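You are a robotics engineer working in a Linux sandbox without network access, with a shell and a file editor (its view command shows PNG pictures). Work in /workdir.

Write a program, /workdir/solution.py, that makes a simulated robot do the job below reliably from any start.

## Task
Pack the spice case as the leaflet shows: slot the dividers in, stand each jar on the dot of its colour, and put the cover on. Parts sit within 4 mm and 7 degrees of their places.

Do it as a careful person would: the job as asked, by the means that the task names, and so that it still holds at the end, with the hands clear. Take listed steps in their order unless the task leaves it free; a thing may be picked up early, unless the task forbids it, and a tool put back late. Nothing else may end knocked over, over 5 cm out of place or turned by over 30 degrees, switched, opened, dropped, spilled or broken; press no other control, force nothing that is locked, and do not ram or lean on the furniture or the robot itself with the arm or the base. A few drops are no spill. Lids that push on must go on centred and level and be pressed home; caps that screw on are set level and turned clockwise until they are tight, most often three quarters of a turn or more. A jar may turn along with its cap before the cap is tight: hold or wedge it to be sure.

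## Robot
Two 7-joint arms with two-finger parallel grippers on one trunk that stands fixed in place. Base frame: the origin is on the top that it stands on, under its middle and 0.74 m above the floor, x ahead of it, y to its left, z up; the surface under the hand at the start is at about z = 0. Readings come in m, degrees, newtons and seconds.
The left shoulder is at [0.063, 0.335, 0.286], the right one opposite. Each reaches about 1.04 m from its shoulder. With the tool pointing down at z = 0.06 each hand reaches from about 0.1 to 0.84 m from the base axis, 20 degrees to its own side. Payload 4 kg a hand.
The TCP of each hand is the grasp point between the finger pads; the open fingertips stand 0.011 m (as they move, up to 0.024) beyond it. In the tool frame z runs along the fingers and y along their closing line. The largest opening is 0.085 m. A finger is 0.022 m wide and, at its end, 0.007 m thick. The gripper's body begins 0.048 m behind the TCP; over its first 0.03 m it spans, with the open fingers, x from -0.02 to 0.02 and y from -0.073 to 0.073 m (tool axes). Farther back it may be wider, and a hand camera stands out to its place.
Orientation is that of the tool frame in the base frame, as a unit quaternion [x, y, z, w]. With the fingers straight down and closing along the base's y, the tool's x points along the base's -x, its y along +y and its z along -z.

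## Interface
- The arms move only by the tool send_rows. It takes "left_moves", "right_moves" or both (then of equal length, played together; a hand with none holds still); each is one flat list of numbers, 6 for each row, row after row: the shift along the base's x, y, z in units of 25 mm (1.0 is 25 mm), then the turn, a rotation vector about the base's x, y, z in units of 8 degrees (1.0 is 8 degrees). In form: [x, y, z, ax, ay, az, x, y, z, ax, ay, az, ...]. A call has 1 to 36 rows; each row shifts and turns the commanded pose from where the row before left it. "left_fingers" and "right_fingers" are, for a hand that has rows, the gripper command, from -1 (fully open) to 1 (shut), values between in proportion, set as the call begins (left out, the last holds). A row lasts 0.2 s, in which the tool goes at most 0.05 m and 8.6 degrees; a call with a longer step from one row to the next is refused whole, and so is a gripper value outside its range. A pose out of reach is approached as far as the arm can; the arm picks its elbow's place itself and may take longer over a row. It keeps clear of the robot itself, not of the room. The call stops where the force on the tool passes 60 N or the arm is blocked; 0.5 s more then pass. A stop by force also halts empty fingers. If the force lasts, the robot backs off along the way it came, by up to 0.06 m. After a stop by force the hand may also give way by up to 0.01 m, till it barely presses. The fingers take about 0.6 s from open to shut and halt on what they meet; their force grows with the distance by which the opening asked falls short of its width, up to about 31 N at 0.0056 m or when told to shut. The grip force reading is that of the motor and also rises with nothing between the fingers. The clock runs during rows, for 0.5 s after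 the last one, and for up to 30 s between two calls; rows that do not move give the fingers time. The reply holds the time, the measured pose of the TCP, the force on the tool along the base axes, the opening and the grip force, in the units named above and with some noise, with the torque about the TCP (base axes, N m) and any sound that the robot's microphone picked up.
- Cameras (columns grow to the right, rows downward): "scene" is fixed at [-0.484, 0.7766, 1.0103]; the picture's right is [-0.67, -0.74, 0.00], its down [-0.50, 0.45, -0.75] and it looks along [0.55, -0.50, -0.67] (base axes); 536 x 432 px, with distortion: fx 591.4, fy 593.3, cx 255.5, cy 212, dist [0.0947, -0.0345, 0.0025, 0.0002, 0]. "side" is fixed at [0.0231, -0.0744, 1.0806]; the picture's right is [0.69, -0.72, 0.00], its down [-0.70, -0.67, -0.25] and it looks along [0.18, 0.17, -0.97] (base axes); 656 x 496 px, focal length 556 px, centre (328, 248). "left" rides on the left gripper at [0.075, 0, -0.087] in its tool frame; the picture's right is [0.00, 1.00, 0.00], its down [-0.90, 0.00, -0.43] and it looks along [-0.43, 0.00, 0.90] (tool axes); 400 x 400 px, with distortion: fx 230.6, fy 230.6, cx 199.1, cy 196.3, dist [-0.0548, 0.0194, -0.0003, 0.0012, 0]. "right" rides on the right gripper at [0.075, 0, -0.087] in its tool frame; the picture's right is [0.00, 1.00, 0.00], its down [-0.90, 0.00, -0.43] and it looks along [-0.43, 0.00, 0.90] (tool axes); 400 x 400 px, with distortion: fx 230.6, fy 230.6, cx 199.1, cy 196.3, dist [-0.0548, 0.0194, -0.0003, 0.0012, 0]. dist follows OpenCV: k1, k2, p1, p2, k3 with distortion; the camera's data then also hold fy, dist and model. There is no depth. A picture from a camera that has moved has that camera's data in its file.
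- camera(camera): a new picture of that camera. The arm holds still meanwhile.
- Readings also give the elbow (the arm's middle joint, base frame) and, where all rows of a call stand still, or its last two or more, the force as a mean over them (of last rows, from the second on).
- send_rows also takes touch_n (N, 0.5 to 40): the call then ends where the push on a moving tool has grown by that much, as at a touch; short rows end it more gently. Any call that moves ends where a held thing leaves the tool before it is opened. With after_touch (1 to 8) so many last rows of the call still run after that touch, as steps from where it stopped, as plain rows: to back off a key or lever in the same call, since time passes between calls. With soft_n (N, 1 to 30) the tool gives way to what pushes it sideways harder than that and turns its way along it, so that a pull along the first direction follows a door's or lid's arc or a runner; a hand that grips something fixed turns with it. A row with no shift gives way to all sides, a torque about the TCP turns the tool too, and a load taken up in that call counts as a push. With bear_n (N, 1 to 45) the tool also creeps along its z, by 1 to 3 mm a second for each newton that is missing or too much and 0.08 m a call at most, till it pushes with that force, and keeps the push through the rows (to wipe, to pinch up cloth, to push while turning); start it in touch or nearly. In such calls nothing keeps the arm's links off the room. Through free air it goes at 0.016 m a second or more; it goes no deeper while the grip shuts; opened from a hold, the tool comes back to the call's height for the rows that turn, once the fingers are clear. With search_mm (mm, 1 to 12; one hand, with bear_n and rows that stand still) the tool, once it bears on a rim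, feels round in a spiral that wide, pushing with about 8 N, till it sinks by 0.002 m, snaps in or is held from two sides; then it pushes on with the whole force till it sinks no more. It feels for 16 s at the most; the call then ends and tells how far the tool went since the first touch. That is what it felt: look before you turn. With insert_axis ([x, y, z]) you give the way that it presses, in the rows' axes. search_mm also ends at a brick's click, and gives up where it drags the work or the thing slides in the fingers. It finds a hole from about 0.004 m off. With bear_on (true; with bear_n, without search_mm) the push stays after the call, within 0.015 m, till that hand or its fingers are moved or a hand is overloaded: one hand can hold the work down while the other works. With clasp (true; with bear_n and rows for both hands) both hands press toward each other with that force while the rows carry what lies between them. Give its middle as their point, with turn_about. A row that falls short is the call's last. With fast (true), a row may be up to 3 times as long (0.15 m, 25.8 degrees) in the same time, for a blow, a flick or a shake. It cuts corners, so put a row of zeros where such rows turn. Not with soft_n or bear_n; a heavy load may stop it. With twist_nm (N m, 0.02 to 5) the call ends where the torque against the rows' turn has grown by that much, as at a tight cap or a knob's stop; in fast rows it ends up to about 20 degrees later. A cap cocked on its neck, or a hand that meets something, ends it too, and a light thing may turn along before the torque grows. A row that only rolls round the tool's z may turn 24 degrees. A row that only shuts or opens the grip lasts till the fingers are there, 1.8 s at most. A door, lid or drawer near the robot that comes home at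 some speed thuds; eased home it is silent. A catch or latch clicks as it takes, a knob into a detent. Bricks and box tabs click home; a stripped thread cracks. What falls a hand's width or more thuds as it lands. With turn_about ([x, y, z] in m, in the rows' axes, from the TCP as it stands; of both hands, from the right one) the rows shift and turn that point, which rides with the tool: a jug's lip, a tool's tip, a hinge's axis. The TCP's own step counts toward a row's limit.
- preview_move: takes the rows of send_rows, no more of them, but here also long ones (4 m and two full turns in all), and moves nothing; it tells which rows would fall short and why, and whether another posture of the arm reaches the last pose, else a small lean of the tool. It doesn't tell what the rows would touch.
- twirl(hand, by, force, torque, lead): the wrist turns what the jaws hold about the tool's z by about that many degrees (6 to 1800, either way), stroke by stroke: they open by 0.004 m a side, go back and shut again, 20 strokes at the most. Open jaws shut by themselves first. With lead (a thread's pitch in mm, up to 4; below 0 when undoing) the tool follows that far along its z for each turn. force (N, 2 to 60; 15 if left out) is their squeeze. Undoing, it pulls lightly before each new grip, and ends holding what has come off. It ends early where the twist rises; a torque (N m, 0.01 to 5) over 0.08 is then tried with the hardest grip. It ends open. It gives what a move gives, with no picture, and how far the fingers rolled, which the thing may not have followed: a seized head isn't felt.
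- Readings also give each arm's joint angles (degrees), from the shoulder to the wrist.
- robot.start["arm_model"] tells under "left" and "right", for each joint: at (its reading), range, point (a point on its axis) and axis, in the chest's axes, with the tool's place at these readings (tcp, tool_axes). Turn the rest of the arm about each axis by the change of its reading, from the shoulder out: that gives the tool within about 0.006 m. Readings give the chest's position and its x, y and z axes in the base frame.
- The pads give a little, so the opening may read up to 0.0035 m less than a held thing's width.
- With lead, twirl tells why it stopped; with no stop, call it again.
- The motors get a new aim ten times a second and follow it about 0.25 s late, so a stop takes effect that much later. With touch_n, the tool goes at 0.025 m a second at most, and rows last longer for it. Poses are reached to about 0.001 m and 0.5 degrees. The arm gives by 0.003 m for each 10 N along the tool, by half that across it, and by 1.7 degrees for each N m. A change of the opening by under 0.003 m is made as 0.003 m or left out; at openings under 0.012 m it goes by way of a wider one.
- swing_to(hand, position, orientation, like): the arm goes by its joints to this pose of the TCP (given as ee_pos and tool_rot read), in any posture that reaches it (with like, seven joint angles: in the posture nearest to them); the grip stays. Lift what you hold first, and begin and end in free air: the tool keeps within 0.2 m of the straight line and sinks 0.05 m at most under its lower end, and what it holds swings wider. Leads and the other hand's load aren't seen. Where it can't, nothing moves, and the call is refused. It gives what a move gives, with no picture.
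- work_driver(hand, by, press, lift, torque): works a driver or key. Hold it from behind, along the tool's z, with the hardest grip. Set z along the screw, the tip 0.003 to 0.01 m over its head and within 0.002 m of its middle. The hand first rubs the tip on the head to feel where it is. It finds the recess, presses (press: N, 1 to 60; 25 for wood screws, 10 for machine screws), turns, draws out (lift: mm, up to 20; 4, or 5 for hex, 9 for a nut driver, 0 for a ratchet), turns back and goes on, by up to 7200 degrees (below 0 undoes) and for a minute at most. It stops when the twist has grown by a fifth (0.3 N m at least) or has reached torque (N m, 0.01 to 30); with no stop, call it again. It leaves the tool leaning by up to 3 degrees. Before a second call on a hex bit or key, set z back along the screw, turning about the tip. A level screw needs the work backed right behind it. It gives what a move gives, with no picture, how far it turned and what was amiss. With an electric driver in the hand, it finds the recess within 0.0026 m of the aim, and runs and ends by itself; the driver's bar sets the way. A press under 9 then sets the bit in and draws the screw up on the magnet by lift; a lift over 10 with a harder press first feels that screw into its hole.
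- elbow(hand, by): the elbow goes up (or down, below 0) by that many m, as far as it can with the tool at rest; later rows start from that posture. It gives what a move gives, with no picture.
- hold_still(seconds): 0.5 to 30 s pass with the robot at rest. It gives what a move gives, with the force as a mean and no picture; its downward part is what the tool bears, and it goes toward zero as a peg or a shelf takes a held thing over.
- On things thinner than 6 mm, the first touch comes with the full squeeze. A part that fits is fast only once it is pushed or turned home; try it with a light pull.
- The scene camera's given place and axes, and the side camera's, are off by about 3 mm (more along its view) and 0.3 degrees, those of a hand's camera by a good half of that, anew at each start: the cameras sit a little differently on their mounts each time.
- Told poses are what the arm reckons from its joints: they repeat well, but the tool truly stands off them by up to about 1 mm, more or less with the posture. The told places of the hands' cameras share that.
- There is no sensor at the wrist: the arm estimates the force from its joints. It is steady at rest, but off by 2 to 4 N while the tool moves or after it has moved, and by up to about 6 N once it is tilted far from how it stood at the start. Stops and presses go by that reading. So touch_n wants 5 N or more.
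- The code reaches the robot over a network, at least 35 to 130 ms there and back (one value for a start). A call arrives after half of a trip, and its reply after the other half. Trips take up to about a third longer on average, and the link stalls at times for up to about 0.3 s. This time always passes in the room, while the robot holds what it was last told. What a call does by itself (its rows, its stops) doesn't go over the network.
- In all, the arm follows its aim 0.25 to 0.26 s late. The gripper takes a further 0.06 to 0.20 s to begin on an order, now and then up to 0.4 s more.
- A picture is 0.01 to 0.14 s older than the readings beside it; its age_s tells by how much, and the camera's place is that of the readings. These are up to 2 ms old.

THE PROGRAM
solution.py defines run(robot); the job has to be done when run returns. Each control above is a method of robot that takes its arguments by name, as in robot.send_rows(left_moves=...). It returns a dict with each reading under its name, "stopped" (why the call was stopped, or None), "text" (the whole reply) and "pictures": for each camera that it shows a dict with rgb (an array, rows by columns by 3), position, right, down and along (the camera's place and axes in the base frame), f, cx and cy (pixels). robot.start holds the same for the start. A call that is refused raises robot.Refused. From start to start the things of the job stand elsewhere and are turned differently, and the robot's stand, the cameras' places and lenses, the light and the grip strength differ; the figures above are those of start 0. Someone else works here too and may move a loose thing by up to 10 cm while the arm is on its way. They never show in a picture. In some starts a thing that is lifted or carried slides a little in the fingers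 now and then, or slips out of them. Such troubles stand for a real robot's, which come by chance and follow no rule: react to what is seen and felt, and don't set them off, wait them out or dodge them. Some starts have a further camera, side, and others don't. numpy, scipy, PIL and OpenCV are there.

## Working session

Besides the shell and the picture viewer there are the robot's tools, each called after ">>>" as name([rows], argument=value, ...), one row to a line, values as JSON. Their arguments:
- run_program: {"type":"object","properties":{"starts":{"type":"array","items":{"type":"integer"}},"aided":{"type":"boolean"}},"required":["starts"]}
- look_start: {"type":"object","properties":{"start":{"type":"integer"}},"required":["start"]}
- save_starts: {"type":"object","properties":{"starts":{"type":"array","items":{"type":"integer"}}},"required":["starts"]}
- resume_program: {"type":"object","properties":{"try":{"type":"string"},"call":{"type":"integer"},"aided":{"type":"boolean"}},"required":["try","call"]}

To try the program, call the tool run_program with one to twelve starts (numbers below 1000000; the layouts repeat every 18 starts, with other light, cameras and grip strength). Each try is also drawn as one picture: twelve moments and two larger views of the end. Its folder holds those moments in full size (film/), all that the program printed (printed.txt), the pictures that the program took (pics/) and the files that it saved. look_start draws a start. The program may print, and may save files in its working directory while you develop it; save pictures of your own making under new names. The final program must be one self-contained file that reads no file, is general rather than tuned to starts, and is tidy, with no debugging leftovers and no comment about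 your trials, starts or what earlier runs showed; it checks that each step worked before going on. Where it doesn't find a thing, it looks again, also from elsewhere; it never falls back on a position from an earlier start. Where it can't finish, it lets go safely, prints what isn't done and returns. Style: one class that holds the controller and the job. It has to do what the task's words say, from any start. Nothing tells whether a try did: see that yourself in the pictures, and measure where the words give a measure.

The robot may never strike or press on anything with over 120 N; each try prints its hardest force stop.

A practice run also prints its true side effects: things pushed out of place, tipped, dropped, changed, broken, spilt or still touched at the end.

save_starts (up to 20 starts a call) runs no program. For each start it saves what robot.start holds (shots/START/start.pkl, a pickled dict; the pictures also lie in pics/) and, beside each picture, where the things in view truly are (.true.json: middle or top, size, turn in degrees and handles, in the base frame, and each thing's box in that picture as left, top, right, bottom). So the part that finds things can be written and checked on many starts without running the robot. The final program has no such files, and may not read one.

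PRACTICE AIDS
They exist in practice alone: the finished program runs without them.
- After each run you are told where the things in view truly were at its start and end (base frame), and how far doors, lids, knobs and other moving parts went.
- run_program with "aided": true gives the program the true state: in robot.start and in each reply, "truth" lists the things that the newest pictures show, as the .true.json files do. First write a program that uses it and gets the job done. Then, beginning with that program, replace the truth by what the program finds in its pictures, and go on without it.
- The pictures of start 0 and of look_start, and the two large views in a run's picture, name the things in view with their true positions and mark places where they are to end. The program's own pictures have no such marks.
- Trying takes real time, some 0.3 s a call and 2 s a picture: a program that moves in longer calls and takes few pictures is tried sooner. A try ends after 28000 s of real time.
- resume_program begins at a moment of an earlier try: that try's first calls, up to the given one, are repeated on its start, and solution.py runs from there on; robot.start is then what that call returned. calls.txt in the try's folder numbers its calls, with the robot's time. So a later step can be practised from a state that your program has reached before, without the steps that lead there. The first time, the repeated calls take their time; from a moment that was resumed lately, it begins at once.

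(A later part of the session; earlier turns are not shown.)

```bash
cd /workdir; cat src/c_find.py
```

```text
    # ------------------------------------------------------------------ finding things

    def evidence(self, pictures, look, points):
        """How much the pictures show a look at points (rows by columns by 3); a deep look counts in steep views."""
        total = count = 0.0
        for picture in pictures:
            pixels, _, inside = self.project(picture, points)
            pixels = pixels.astype(np.float32)
            inside = inside * cv2.remap(picture.clear, pixels, None, cv2.INTER_NEAREST)
            if look.startswith("deep "):
                inside = inside * 2 * unit(self.eye(picture)[:3, 3] - points)[..., 2] ** 12
            match = self.match(picture, look.removeprefix("deep "))
            total = total + inside * cv2.remap(match, pixels, None, cv2.INTER_LINEAR) / 255
            count = count + inside
        return (total / (count + 0.1)).astype(np.float32)

    def colouring(self, name, pose, pictures):
        """How well the pictures' colours fit the thing at a pose, from 0 to 1."""
        groups = [np.mean([self.evidence(pictures, look, apply(pose, [[point]])) for look, point in group])
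                  for group in self.shapes[name].marks]
        return np.prod(groups) ** (1 / len(groups))

    def scan(self, name, stances, pictures, area, extra_marks=()):
        """Poses in an area (x from, x to, y from, y to) at which all groups of the thing's marks fit, best first."""
        step, marks = 0.004, [*self.shapes[name].marks, *extra_marks]
        pad = int(max(norm(point) for group in marks for _, point in group) / step) + 12
        xs, ys = (np.arange(low - pad * step, high + pad * step, step) for low, high in (area[:2], area[2:]))
        floor = np.dstack([*np.meshgrid(xs, ys, indexing="ij"), np.zeros((len(xs), len(ys)))])
        layers, peaks = {}, []

        def layer(look, point):
            i, j, k = np.round(point / step).astype(int)
            if (look, k) not in layers:
                layers[look, k] = self.evidence(pictures, look, floor + (0, 0, k * step))
            return layers[look, k][pad + i:len(xs) - pad + i, pad + j:len(ys) - pad + j]

        for stance in stances:
            score = np.prod([sum(layer(look, apply(stance, [point])[0]) for look, point in group) / len(group)
                             for group in marks], 0)
            tops = np.argwhere((score == cv2.dilate(score, np.ones((9, 9)))) & (score > 0.25 ** len(marks)))
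            for i, j in tops[np.argsort(-score[tuple(tops.T)])[:10]]:
                peaks.append((score[i, j], shift(xs[pad + i], ys[pad + j]) @ stance))
        return [pose for _, pose in sorted(peaks, key=lambda peak: -peak[0])]

    def support(self, pictures, segments):
        """In how many of the pictures a straight edge runs along each segment (any shape by 2 by 3)."""
        total = 0.0
        for picture in pictures:
            pixels = self.project(picture, segments)[0] @ (1, 1j)
            line = pixels[..., 1] - pixels[..., 0]
            points = pixels[..., :1] + line[..., None] * np.linspace(0.06, 0.94, 10) + (0.5 + 0.5j)
            columns, rows = points.real.astype(int), points.imag.astype(int)
            inside = (columns >= 0) & (columns < picture.size[0]) & (rows >= 0) & (rows < picture.size[1])
            grain = (self.grain(picture)[rows * inside, columns * inside] * inside).mean(-1)
            total = total + np.maximum(-(grain * line.conj() ** 2).real, 0) / (np.abs(line) ** 2 + 40)
        return total

    def strange_edges(self, pictures, area):
        """Long straight edges over an area that belong to no known thing, plainest first."""
        heights = np.array(list(itertools.product(np.arange(0, 0.09, 0.003), repeat=2)))
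        solids, found = self.solids(self.others()), []
        for picture in pictures:
            eye = self.eye(picture)
            grey = (70 * np.log(picture.tone.mean(-1).clip(0) / 10 + 1)).clip(0, 255).astype(np.uint8)
            lines = cv2.createLineSegmentDetector().detect(grey)[0]
            for ends in [] if lines is None else lines.reshape(-1, 2, 2):
                rays = np.column_stack([(ends - picture.centre) / picture.focal, (1, 1)]) @ eye[:3, :3].T
                if rays[:, 2].max() > -0.2 or not picture.clear[tuple(ends.mean(0)[::-1].astype(int))]:
                    continue
                segments = eye[:3, 3] + rays * ((heights - eye[2, 3]) / rays[:, 2])[..., None]
                level, centres = norm(segments[:, 1, :2] - segments[:, 0, :2], axis=1), segments.mean(1)[:, :2]
                segments = segments[(level > 0.035) & (level < 0.175) & (np.ptp(heights, axis=1) < level)
                                    & ((centres > area[::2]) & (centres < area[1::2])).all(1)]
                if len(segments):
                    scores = self.support([p for p in pictures if p is not picture], segments)
                    best = segments[scores.argmax()]
                    if np.mean(self.gap(np.linspace(*best, 6), solids) < 0.002) < 0.6:
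                        found.append((scores.max(), best))
        return [segment for _, segment in sorted(found, key=lambda each: -each[0])]

    @staticmethod
    def sides(name):
        """The four sides of a divider."""
        half = HALF_LENGTH[name]
        return np.array(loop([(half, 0, 0), (half, 0, 0.044), (-half, 0, 0.044), (-half, 0, 0)]))

    def fallen(self, name, pictures, area):
        """Poses of a divider that has one of the strange edges as its own, best first."""
        half, found = HALF_LENGTH[name], []
        body = np.array([(x, 0, z) for x in np.linspace(-half, half, 7) for z in (0.002, 0.022, 0.042)])
        for start, end in self.strange_edges(pictures, area)[:80]:
            play = half - norm(end - start) / 2 + 0.004
            if play > 0:
                along = unit(end - start)
                edge = shift(*(start + end) / 2) @ turn(z=heading(along)) @ turn(y=angle(along, UP) - 90)
                poses = np.array([edge @ shift(x) @ turn(x=roll)
                                  for x in np.arange(-play, play, 0.004) for roll in range(0, 360, 8)])
                poses = poses[apply(poses, body)[..., 2].min(1) > -0.004]
                scores = self.support(pictures, apply(poses[:, None], self.sides(name))).sum(1)
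                scores *= 1 - np.mean(self.gap(apply(poses, body), self.solids(self.others(name))) < 0.001, axis=1)
                found += [(scores[i], poses[i]) for i in np.argsort(-scores)[:1]]
        return [pose for _, pose in sorted(found, key=lambda each: -each[0])]

    def lying(self, name, pictures, area):
        """Poses of a divider that lies flat; on the table's wood little more shows than its dark notches."""
        notches = self.shapes[name].edges[12:].reshape(-1, 4, 2, 3).mean(1)
        slits = np.linspace(notches[:, 0], notches[:, 1], 4).reshape(-1, 3)
        beyond = 2 * notches.mean(1) * (1, 1, 0) - notches.mean(1) + (0, 0, 0.044)
        marks = [[("slit", point) for point in slits],
                 [("no slit", point) for point in np.vstack([slits + (0.01, 0, 0), slits - (0.01, 0, 0), beyond])]]
        stances = [shift(z=height) @ turn(z=z) @ turn(x=90) @ shift(z=-0.022)
                   for height in (0.003, 0.011) for z in range(0, 360, 5)]
        return self.scan(name, stances, pictures, area, marks)

    @staticmethod
    def alike(name, a, b, distance, degrees):
        """Whether two poses of a thing are nearly the same, its symmetries aside."""
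        turned = angle(a[:3, 2], b[:3, 2])
        if name not in JARS:
            twist = angle(a[:3, 0], b[:3, 0])
            turned = max(turned, twist if name in ("case", "rack") else min(twist, 180 - twist))
        return turned < degrees and norm(middle(a) - middle(b)) < distance

    def slots(self, name):
        return [self.things["rack"] @ shift(*slot) for slot in SLOTS.get(name, ())] if "rack" in self.things else []

    def in_slot(self, name, pose):
        return any(self.alike(name, pose, slot, 0.015, 10) for slot in self.slots(name))

    def homes(self, name):
        """Where a thing belongs: in the board's slots and in the case."""
        return self.slots(name) + ([self.places(name)[0]] if self.cells and name in sum(STEPS, ()) else [])

    def prospects(self, name, pictures, area):
        """Lists of poses at which a thing may be: where it belongs, where it may rest, where it may have fallen."""
        yield self.homes(name)
        if name in JARS:
            def stances(heights, tilts):
                return [shift(z=height) @ turn(z=z) @ turn(y=tilt) @ shift(z=-0.035)
                        for height in heights for tilt in tilts for z in range(0, 360 if tilt % 180 else 1, 30)]

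            yield self.scan(name, stances([0.04], [0]) + stances([0.029], [90]), pictures, area)
            yield self.scan(name, stances(np.arange(0.036, 0.11, 0.016), range(0, 181, 30)), pictures, area)
        elif name in DIVIDERS:
            yield self.fallen(name, pictures, area)
            yield self.lying(name, pictures, area)
        elif name == "cover":
            yield self.scan(name, [shift(z=0.008) @ turn(z=z) for z in range(0, 180, 4)], pictures, area)
            propped = ((0.04, 0, 0), (0.07, 0, 0), (0.028, 25, 0), (0.028, 0, 18), (0.04, 40, 0), (0.045, 0, 30))
            yield self.scan(name, [shift(z=height) @ turn(z=z) @ turn(x, y)
                                   for z in range(0, 360, 8) for height, x, y in propped], pictures, area)
        elif name == "basket":
            poses = np.array([shift(x, y) for x in np.arange(0.25, 0.45, 0.004) for y in np.arange(0.4, 0.8, 0.004)])
            scores = self.support(pictures, apply(poses[:, None], self.shapes[name].edges)).sum(1)
            yield poses[np.argsort(-scores)[:200]]
        else:
            turns = range(-30, 31, 5) if name == "leaflet" else range(0, 360, 6)
            poses = self.scan(name, [turn(z=z) for z in turns], pictures, area)
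            yield poses
            yield [pose for pose in poses if norm(pose[:3, 3] - poses[0][:3, 3]) > 0.18]
            if name == "rack":
                yield [shift(*middle(pose)[:2]) @ turn(z=heading(pose[:3, 0]) + z) @ shift(y=-SLOTS[LONG][0][1])
                       for pose in self.fallen(LONG, pictures, area) if abs(pose[2, 2]) > 0.95 for z in (0, 180)]

    def loose_guess(self, name, pose, scale=1.0):
        """A guess for a thing that rests somewhere near a pose; a narrow one lays a nearly flat divider flat."""
        if name in JARS:
            spread, axes = (0.005, 0.005, 0.005, 9, 9, 0), pose @ shift(z=0.035)
        elif self.in_slot(name, pose):
            spread, axes = (0.005, 0.004, 0.0005, 1, 0.2, 2), pose @ shift(z=0.022)
        elif name in DIVIDERS and scale < 1 and apply(pose, self.sides(name))[..., 2].max() < 0.0065:
            axes = shift(*apply(pose, [(0, 0, 0.022)])[0, :2], 0.0015)
            axes = axes @ turn(z=heading(pose[:3, 0])) @ turn(x=90 * np.sign(pose[2, 1]))
            spread, pose = (0.004, 0.0002, 0.004, 0.2, 2.5, 0.1), axes @ shift(z=-0.022)
        elif name in DIVIDERS:
            spread, axes = (0.004, 0.004, 0.004, 5, 2.5, 2.5), pose @ shift(z=0.022)
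        elif name == "cover":
            spread, axes = (0.006, 0.006, 0.004, 3, 3, 3), pose @ shift(z=0.04)
        else:
            pose = axes = shift(z=-pose[2, 3]) @ pose
            spread = (0.005, 0.005, 0.001, 0, 0, 3)
        return self.guess(name, pose, np.multiply(spread, scale), axes)

    def others(self, *names):
        """The poses of all things but the named ones, a held one included."""
        poses = dict(self.things)
        if self.load:
            poses[self.load.name] = self.tool[self.load.hand] @ self.load.grip
        return {name: pose for name, pose in poses.items() if name not in names}

    def possible(self, name, pose, margin):
        """Whether a thing can be at a pose: not mostly within a margin of others, under the table or in mid-air."""
        body = apply(pose, [point for _, point in self.shapes[name].marks[0]])
        outline = self.load_balls(name, pose)[:, :3]
        solids = self.solids(self.others(name, "leaflet", *DIVIDERS * (name == "rack")))
        resting = np.minimum(outline[:, 2], self.gap(outline, solids)).min() < 0.018
        return resting and outline[:, 2].min() > -0.007 and np.mean(self.gap(body, solids) < margin) < 0.45

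    def refine(self, name, pose, pictures):
        """Fits a thing that rests near a pose, and rates how well edges and colours bear it out."""
        def fitted(pose, scale):
            return self.fit([self.loose_guess(name, pose, scale)], pictures, self.others(name))[0]

        guess = fitted(pose, 1)
        if name in JARS and guess.quality < 0.56:
            guess = fitted(guess.pose, 1)
        if guess.quality > 0.4:
            guess = fitted(guess.pose, 0.6)
        guess.colour = self.colouring(name, guess.pose, pictures)
        least_quality = 0.48
        least_colour = 0.3 if name == "case" else 0.1 if self.in_slot(name, pose) else 1 - guess.quality
        if name == "rack":
            # Its outline fits nearly as well the wrong way round; the dividers' top edges over its slots do not.
            tops = [apply(shift(*slot), self.sides(each)[1]) for each in (LONG, CROSS[0]) for slot in SLOTS[each]]
            guess.colour = (guess.colour + 2 * self.plainness(apply(guess.pose, tops), pictures)) / 3
            least_colour = 0.58
        elif self.astray(name, guess.pose):
            notched = max(self.notched(name, each, pictures) for each in (guess.pose, guess.pose @ UPSIDE_DOWN))
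            guess.quality += 0.3 * max(notched - 0.25, 0)
            least_quality, least_colour = 0.48 if notched > 0.35 else 0.6, 0.6 if guess.quality < 0.7 else 0.4
        guess.likely = (guess.quality > least_quality and guess.colour > least_colour
                        and self.possible(name, guess.pose, 0))
        return guess

    def astray(self, name, pose):
        """Whether a thing is a divider that stands neither in a slot nor in its place."""
        return name in DIVIDERS and not any(self.alike(name, pose, home, 0.015, 8) for home in self.homes(name))

    def plainness(self, edges, pictures):
        """How plainly the best of the pictures show some edges, from 0 to 1."""
        return np.sort([self.support([picture], edges).mean() for picture in pictures])[-3:].mean()

    def notched(self, name, pose, pictures):
        return self.plainness(apply(pose, self.shapes[name].edges[12:]), pictures)

    def find(self, name, pictures, area=TABLE):
        """Notes the free pose at which the thing fits the pictures best; tells whether it fits anywhere."""
        guesses = []
        for poses in self.prospects(name, pictures, area):
            tried = []
            for pose in poses:
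                if len(tried) >= (3 if any(guess.quality > 0.58 and guess.colour > 0.62 for guess in guesses) else 16):
                    break
                new = not any(self.alike(name, pose, other, 0.02, 25) for other in tried)
                if new and self.possible(name, pose, 0.001):
                    tried.append(pose)
                    guesses.append(self.refine(name, pose, pictures))
            best = max((guess for guess in guesses if guess.likely), key=lambda guess: 2 * guess.quality + guess.colour,
                       default=None)
            if best and best.quality > 0.56:
                break
        if best:
            self.things[name], self.sources[name] = best.pose, pictures
            if self.astray(name, best.pose):
                self.things[name] = max(best.pose, best.pose @ UPSIDE_DOWN,
                                        key=lambda pose: self.notched(name, pose, pictures))
        return best is not None
```

```bash
cd /workdir; cat src/d_move.py
```

```text
    # ------------------------------------------------------------------ the arms

    def note(self, reply):
        """Keeps the readings of a reply; tells whether its call ran through."""
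        for hand in HANDS:
            self.tool[hand] = shift(*reply[hand + "_ee_pos"])
            self.tool[hand][:3, :3] = Rotation.from_quat(reply[hand + "_tool_rot"]).as_matrix()
            self.width[hand] = reply[hand + "_grip_width"]
            self.elbow[hand] = np.array(reply[hand + "_elbow"])
            self.joints[hand] = reply[hand + "_joint angles"]
        return not reply.get("stopped")

    def span(self, hand, poses):
        """From the shoulder to the wrist."""
        return poses[..., :3, 3] - WRIST * poses[..., :3, 2] - self.shoulder[hand]

    def split(self, hand, poses):
        """A tool's orientation as its lean from straight down, the arm's bearing, and the roll against that bearing."""
        axis, x = poses[..., :3, 2], poses[..., :3, 0]
        level = x - (axis - UP) * x[..., 2:] / np.minimum(axis[..., 2:] - 1, -1e-9)
        bearing = heading(self.span(hand, poses))
        return swing(-UP, axis), bearing, wrap(heading(level) - bearing)

    def roll(self, hand):
        """The tool's present roll, counted on past half a turn."""
        rough = self.roll_sense[hand] * (self.joints[hand][6] + 0.6 * self.joints[hand][4])
        return rough + wrap(self.split(hand, self.tool[hand])[2] - rough)

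    def highest_elbow(self, hand, poses):
        """From the shoulder to the elbow when that is as high as it goes."""
        span = self.span(hand, poses)
        length, line = norm(span, axis=-1, keepdims=True), unit(span)
        cosine = np.clip((length ** 2 + UPPER_ARM ** 2 - FOREARM ** 2) / (2 * length * UPPER_ARM), -1, 1)
        return UPPER_ARM * (cosine * line + np.sqrt(1 - cosine ** 2) * unit(UP - line * line[..., 2:]))

    def strain(self, hand, poses):
        """A cost that rises toward the limits of the arm and is infinite beyond them."""
        span = self.span(hand, poses)
        length, bend = norm(span, axis=-1), angle(unit(span - self.highest_elbow(hand, poses)), poses[..., :3, 2])
        cost = (excess(0.275 - length, 0.025) + excess(length - 0.66, 0.05) + excess(bend - 95, 15)
                + excess(np.abs(self.split(hand, poses)[2]) - 130, 35))
        return np.where((length > 0.249) & (length < 0.72) & (bend < 116), cost, np.inf)

    def obstacles(self, *skipped):
        """The solids of the robot's mast and arm bases, of the things on the table and of the room beside it."""
        solids = [(shift(z=0.03), (0.052, 0.03)), (shift(-0.03, 0, 0.09), (0.095, 0.028, 0.018)),
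                  (shift(-0.014, 0, 0.1) @ turn(y=-12.5) @ shift(z=0.4), (0.025, 0.4))]
        solids += [(shift(*self.shoulder[hand][:2], 0.16), (0.052, 0.17)) for hand in HANDS]
        things = {name: pose for name, pose in self.things.items() if name not in skipped}
        return solids + self.fences + self.solids(things)

    def arm_solids(self, hand):
        """The solids of an arm as it stands, with its load."""
        solids = self.hand_solids(self.tool[hand], self.width[hand])
        for end in (self.shoulder[hand], self.shoulder[hand] + self.span(hand, self.tool[hand])):
            link = end - self.elbow[hand]
            solids.append((shift(*(end - link / 2)) @ turn(*swing(UP, unit(link))), (0.05, norm(link) / 2)))
        if self.holds(hand):
            solids += self.solids({self.load.name: self.tool[hand] @ self.load.grip})
        return solids

    def load_balls(self, name, grip):
        """Small balls along the edges of a held thing, in the tool frame."""
        edges = self.shapes[name].edges
        points = np.linspace(edges[:, 0], edges[:, 1], 4, endpoint=False).reshape(-1, 3)
        if name in JARS:
            points = edges[::5, 0]
        return np.column_stack([apply(grip, points), np.full(len(points), 0.001)])

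    def clearance(self, poses, balls, solids):
        """For each tool pose, the least distance of the balls from the table and the solids."""
        points = apply(np.asarray(poses), balls[:, :3])
        return (np.minimum(points[..., 2], self.gap(points, solids)) - balls[:, 3]).min(-1)

    def sweep(self, hand, start, goal, roll):
        """Poses along a line that bends round the shoulder; the wrist rolls the way that keeps it in its range."""
        (lean_a, bearing_a, roll_a), (lean_b, bearing_b, roll_b) = self.split(hand, start), self.split(hand, goal)
        yaw = bearing_a + roll + wrap(roll_a - roll)
        spin = bearing_b + roll_b - yaw
        if abs(wrap(spin)) < 20:
            spin = wrap(spin)
        line = goal[:3, 3] - start[:3, 3]
        count = int(np.ceil(max(norm(line) / 0.035, np.hypot(spin, norm(lean_b - lean_a)) / 7.5, 1)))
        poses = []
        for t in np.arange(1, count) / count:
            lean = lean_a + t * (lean_b - lean_a)
            pose = shift(*(start[:3, 3] + t * line)) @ turn(*lean) @ turn(z=yaw + t * spin + 180) @ DOWN
            span = self.span(hand, pose)
            lack = np.sqrt(max(0.255 ** 2 - span[2] ** 2, 0.15 ** 2)) - norm(span[:2])
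            poses.append(shift(*(max(lack, 0) * unit(span[:2]))) @ pose)
        return poses + [goal], yaw + spin - bearing_b

    def route(self, hand, start, goal, roll, balls, solids):
        """Poses that lead up, across and down, as low as keeps the balls clear; None if there is no room."""
        ends = np.array([start, goal])
        lowest = (apply(ends, balls[:, :3])[..., 2] - balls[:, 3]).min(1)
        levels = ends[:, 2, 3] + np.maximum(CRUISE - lowest, 0)
        best = (0.008, None)
        for rise, lead in itertools.product((0, 0.05, 0.1, 0.16, 0.23, 0.3), (None, 0, 1)):
            stops = [shift(z=max(level, levels.min() + rise) - pose[2, 3]) @ pose for level, pose in zip(levels, ends)]
            if lead is not None:
                stops.insert(1, shift(*(stops[1 - lead] - stops[lead])[:3, 3] / 2) @ stops[lead])
            stops = [start, *stops, goal]
            path, allowance, rolled = [], [], roll
            for i, (a, b) in enumerate(zip(stops, stops[1:])):
                if not near(a, b, 1e-4, 0.01):
                    leg, rolled = self.sweep(hand, a, b, rolled)
                    path += leg
                    allowance += [0.01 if i in (0, len(stops) - 2) else 0] * len(leg)
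            if norm(self.span(hand, np.array(path)), axis=-1).max() < 0.725:
                room = min((self.clearance(path, balls, solids) + allowance).min(), 0.03)
                room -= 0.006 * np.isinf(self.strain(hand, np.array(path))).sum()
                if room > best[0] + 0.002:
                    best = (room, path)
            if best[0] > 0.025:
                break
        return best[1]

    def way(self, hand, goal):
        """A route for the hand from where it is, or None."""
        if near(self.tool[hand], goal, 0.02, 10):
            return [goal]
        balls = self.hand_balls(self.width[hand])
        if self.holds(hand):
            balls = np.vstack([balls, self.load_balls(self.load.name, self.load.grip)])
        solids = self.obstacles() + self.arm_solids(OTHER[hand])
        return self.route(hand, self.tool[hand], goal, self.roll(hand), balls, solids)

    def rows(self, hand, poses):
        chain = np.array([self.tool[hand], *poses])
        return np.hstack([np.diff(chain[:, :3, 3], axis=0) / 0.025, rotvec(chain[1:] @ inv(chain[:-1])) / 8])

    def in_reach(self, hand, poses):
        kept = np.unique(np.linspace(len(poses) - 1, 0, 36).round().astype(int))
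        rows = self.rows(hand, [poses[i] for i in kept])
        try:
            reply = self.robot.preview_move(**{hand + "_moves": rows.ravel().tolist()})
        except self.robot.Refused:
            return False
        return "fall short" not in reply["text"]

    def follow(self, hand, poses, step=0.04, **options):
        """Moves through the poses in rows of at most one step; tells whether nothing stopped the hand."""
        rows = []
        for row in self.rows(hand, poses):
            count = int(np.ceil(max(norm(row[:3]) * 0.025 / step, norm(row[3:]) * 8 / 8.4, 1e-6)))
            rows += [row / count] * count
        rows.append(np.zeros(6))
        return all(self.note(self.robot.send_rows(**{hand + "_moves": np.ravel(rows[i:i + 36]).tolist()}, **options))
                   for i in range(0, len(rows), 36))

    def settle(self, hand, goal, touch=10):
        """Feels its way straight to a pose close by and corrects what is left over."""
        for _ in range(3):
            if near(self.tool[hand], goal, 0.0004, 0.3) or not self.follow(hand, [goal], step=0.005, touch_n=touch):
                break
        return near(self.tool[hand], goal, 0.004, 3)

    def tuck(self, hand):
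        """Brings an elbow that has drifted out toward the room back up; returns its distance from the table's edge."""
        _, across, up = self.shoulder[hand] + self.highest_elbow(hand, self.tool[hand]) - self.elbow[hand]
        if self.edge[hand] - SIDE[hand] * self.elbow[hand][1] < 0.12 and SIDE[hand] * across < -0.05:
            self.note(self.robot.elbow(hand=hand, by=float(np.clip(up, 0.01, 0.2))))
        return self.edge[hand] - SIDE[hand] * self.elbow[hand][1]

    def drive(self, hand, path):
        """Follows a route in stages, shorter as the elbow nears the table's edge; tells whether nothing stopped it."""
        while path:
            count = max(int(self.tuck(hand) / 0.03), 3)
            if not self.follow(hand, path[:count]):
                return False
            path = path[count:]
        return True

    def travel(self, hand, goal):
        path = self.way(hand, goal)
        return bool(path) and self.drive(hand, path) and near(self.tool[hand], goal, 0.015, 6)

    def fingers(self, hand, opening):
        self.note(self.robot.send_rows(**{hand + "_moves": [0.0] * 6, hand + "_fingers": 1 - 2 * opening / OPEN}))

    def park(self, hand):
        """Takes the hand to its own side and brings its elbow back up."""
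        home = HOME[hand]
        if not self.holds(hand):
            self.watched = None
        if not near(self.tool[hand], home, 0.02, 8) and not self.travel(hand, home):
            self.travel(OTHER[hand], HOME[OTHER[hand]])
            if not self.travel(hand, home):
                self.follow(hand, [shift(z=max(0.3 - self.tool[hand][2, 3], 0)) @ self.tool[hand]], touch_n=20)
                self.travel(hand, home)
        askew = max(abs(self.joints[hand][2]), abs(self.joints[hand][4])) > 30
        if (askew or not near(self.tool[hand], home, 0.02, 8)) and self.tool[hand][2, 3] > 0.25:
            self.swing_to(hand, home)

    def swing_to(self, hand, pose):
        try:
            self.note(self.robot.swing_to(hand=hand, position=pose[:3, 3].tolist(), like=POSTURE,
                                          orientation=Rotation.from_matrix(pose[:3, :3]).as_quat().tolist()))
        except self.robot.Refused:
            self.note(self.robot.elbow(hand=hand, by=0.2))

    def holds(self, hand):
        return self.load is not None and self.load.hand == hand

    # ------------------------------------------------------------------ looking

    def look(self, hand):
        return self.develop(hand, self.robot.camera(camera=hand)["pictures"][hand])

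    @staticmethod
    def view_pose(target, distance, bearing, slope):
        """The tool pose whose camera sees a target from a distance, along a bearing, at a slope from the vertical."""
        eye = shift(*target) @ turn(z=bearing) @ turn(y=-slope) @ shift(z=distance)
        return eye @ turn(y=12) @ DOWN @ shift(*-CAMERA_MOUNT[:3, 3])

    def go_to_view(self, hand, points, distances, slopes, bearing_cost, keep_off=()):
        """Takes the hand to the handiest pose over the table from which its camera sees most of the points."""
        options = list(itertools.product(distances, range(0, 360, 15), slopes))
        poses = np.array([self.view_pose(points.mean(0), *option) for option in options])
        arms = self.arm_solids(OTHER[hand])
        room = self.clearance(poses, self.hand_balls(OPEN), self.obstacles() + arms + list(keep_off))
        beyond = np.abs((poses @ shift(z=-0.15))[:, 0, 3] - 0.33) - max(abs(points[:, 0].mean() - 0.33), 0.3)
        costs = self.strain(hand, poses) + excess(beyond, 0.03)
        costs += np.where(room > 0.03, excess(0.05 - room, 0.02), np.inf)
        for i in np.flatnonzero(np.isfinite(costs)):
            distance, bearing, slope = options[i]
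            eye = (poses[i] @ CAMERA_MOUNT)[:3, 3]
            costs[i] += (3 * self.hidden(eye, points, self.obstacles() + arms, -0.003).mean() + bearing_cost(bearing)
                         + 10 * distance + abs(slope - slopes[0]) / 30 + abs(wrap(bearing + SIDE[hand] * 90)) / 180)
        failed = []
        for i in np.argsort(costs)[:np.isfinite(costs).sum()]:
            if len(failed) < 12 and not any(near(poses[i], pose, 0.08, 22) for pose in failed):
                path = self.way(hand, poses[i])
                if path and self.in_reach(hand, path):
                    return self.drive(hand, path)
                failed.append(poses[i])
        return False

    def look_round(self, target, distance, count):
        """Pictures of a point from different sides, taken by a free hand."""
        hand = OTHER[self.load.hand] if self.load else min(HANDS, key=lambda h: norm(self.shoulder[h] - target))
        self.park(OTHER[hand])
        pictures = []

        def sameness(bearing):
            return sum(excess(80 - abs(wrap(bearing - heading(self.eye(p)[:3, 2]))), 40) for p in pictures)

        for _ in range(count):
            if self.go_to_view(hand, np.array(circle(0.02, 0.045, *target[:2], 6)), [distance], (30, 15, 45), sameness):
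                pictures.append(self.look(hand))
        return pictures

    def look_over_table(self):
        """Pictures of the whole table, taken by the free hands."""
        self.overview = []
        for hand in HANDS:
            self.park(hand)
        for hand in HANDS:
            if not self.holds(hand):
                self.overview += [self.look(hand) for view in SURVEY[hand] if self.travel(hand, self.view_pose(*view))]
                self.park(hand)

    def review(self, place, lost=None):
        """Looks over the table and closely at a place; finds anew a lost thing and whatever else has moved."""
        self.things.pop(lost, None)
        self.look_over_table()
        pictures = self.look_round(place, 0.32, 3) + self.overview
        for name in sorted(THINGS, key=lambda name: name == lost != "case"):
            if name in self.packed or self.load and name == self.load.name:
                continue
            guess = self.refine(name, self.things[name], pictures) if name in self.things else None
            if guess and guess.quality > 0.56 and (guess.likely or name == "rack"):
                self.things[name], self.sources[name] = guess.pose, pictures
            elif name == lost:
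                self.find(name, pictures, np.repeat(place[:2], 2) + (-0.2, 0.2, -0.2, 0.2)) or self.find(name, pictures)
            elif not guess or guess.seen > 40:
                self.find(name, pictures)
        for name in CROSS:
            if name in self.packed and "case" in self.things and not self.load:
                self.check_square(name, pictures)

    def check_square(self, name, pictures):
        """Measures how far a packed cross divider has been knocked askew."""
        place = self.places(name)[0]
        del self.packed[name]
        self.shapes["case"] = self.case_shape()
        guesses = [self.fit([self.guess(name, place @ turn(z=z), (0.0007, 0.0007, 0.0005, 0.5, 0.5, 3), place)],
                            pictures, self.others())[0] for z in range(-16, 17, 8)]
        best = max(guesses, key=lambda guess: guess.quality)
        self.skew[name] = rotvec(inv(place) @ best.pose)[2] if best.quality > 0.5 else 0
        self.packed[name] = inv(self.things["case"]) @ place @ turn(z=self.skew[name])
        self.shapes["case"] = self.case_shape()

    def search(self, name):
        """Looks for a thing closely, all over the table, if it is missing."""
        spots = [slot[:2, 3] for slot in self.slots(name)[:1]]
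        spots += itertools.product((0.18, 0.5), (-0.45, -0.15, 0.15, 0.45))
        for x, y in spots:
            if name not in self.things and (pictures := self.look_round(np.array([x, y, 0]), 0.34, 2)):
                self.find(name, pictures, (x - 0.25, x + 0.25, y - 0.25, y + 0.25))
        if name not in self.things:
            raise RuntimeError(f"the {name} is nowhere to be seen")

    def survey(self):
        """Calibrates the hand cameras, finds the things and reads the colours of the case's dots."""
        for hand in HANDS:
            x, y, z = self.tool[hand][:3, 3]
            self.fingers(hand, OPEN)
            aside = SIDE[hand] * np.clip(SIDE[hand] * y, 0.25, 0.35)
            self.follow(hand, [shift(0.36 - x, aside - y, 0.33 - z) @ self.tool[hand]])
        for hand in HANDS:
            self.swing_to(hand, HOME[hand])
        self.look_over_table()
        self.first_overview = self.overview
        for hand in HANDS:
            self.calibrate(hand, [picture for picture in self.overview if picture.hand == hand])
        for name in THINGS:
            if name not in DIVIDERS:
                self.find(name, self.overview)
        self.edge = {hand: self.table_edge(SIDE[hand]) for hand in HANDS}
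        self.fences = [(shift(0.3, SIDE[hand] * (self.edge[hand] + 0.22), 0.5), (0.6, 0.2, 0.5)) for hand in HANDS]
        for name in ("leaflet", "case", "rack"):
            self.search(name)
        for name in (LONG, *CROSS):
            self.find(name, self.overview)
        if not (self.read_dots(self.sources["case"])
                or self.read_dots(self.look_round(middle(self.things["case"]), 0.3, 3))):
            raise RuntimeError("the colours of the dots cannot be read")

    def table_edge(self, side):
        """How far the table reaches on one side."""
        ys = np.arange(0.46, 0.8, 0.005)
        points = np.array([[(x, side * y, 0) for x in np.arange(0.15, 0.6, 0.01)] for y in ys])
        covered = self.gap(points, self.solids(self.things)) < 0.001
        table = np.maximum(self.evidence(self.overview, "ground", points), covered)
        return ys[np.argmax(np.cumsum(table.mean(1) - 0.4))]

    def read_dots(self, pictures):
        """Gives each jar the cell whose dot has its colour; tells whether the colours were plain to see."""
        case, walls = self.things["case"], self.solids({"case": self.things["case"]})
        scores = np.zeros((len(JARS), len(CELLS)))
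        for j, cell in enumerate(CELLS):
            points = apply(case, circle(0.009, FLOOR, *cell, 6))
            views = [p for p in pictures if not self.hidden(self.eye(p)[:3, 3], points, walls, -0.001).any()]
            if views:
                scores[:, j] = [self.evidence(views, jar, points[None]).mean() for jar in JARS]
        jars, cells = linear_sum_assignment(-scores)
        self.cells = {JARS[i]: CELLS[j] for i, j in zip(jars, cells)}
        self.shapes["case"] = self.case_shape()
        return np.sort(scores[jars, cells])[1] > 0.3
```

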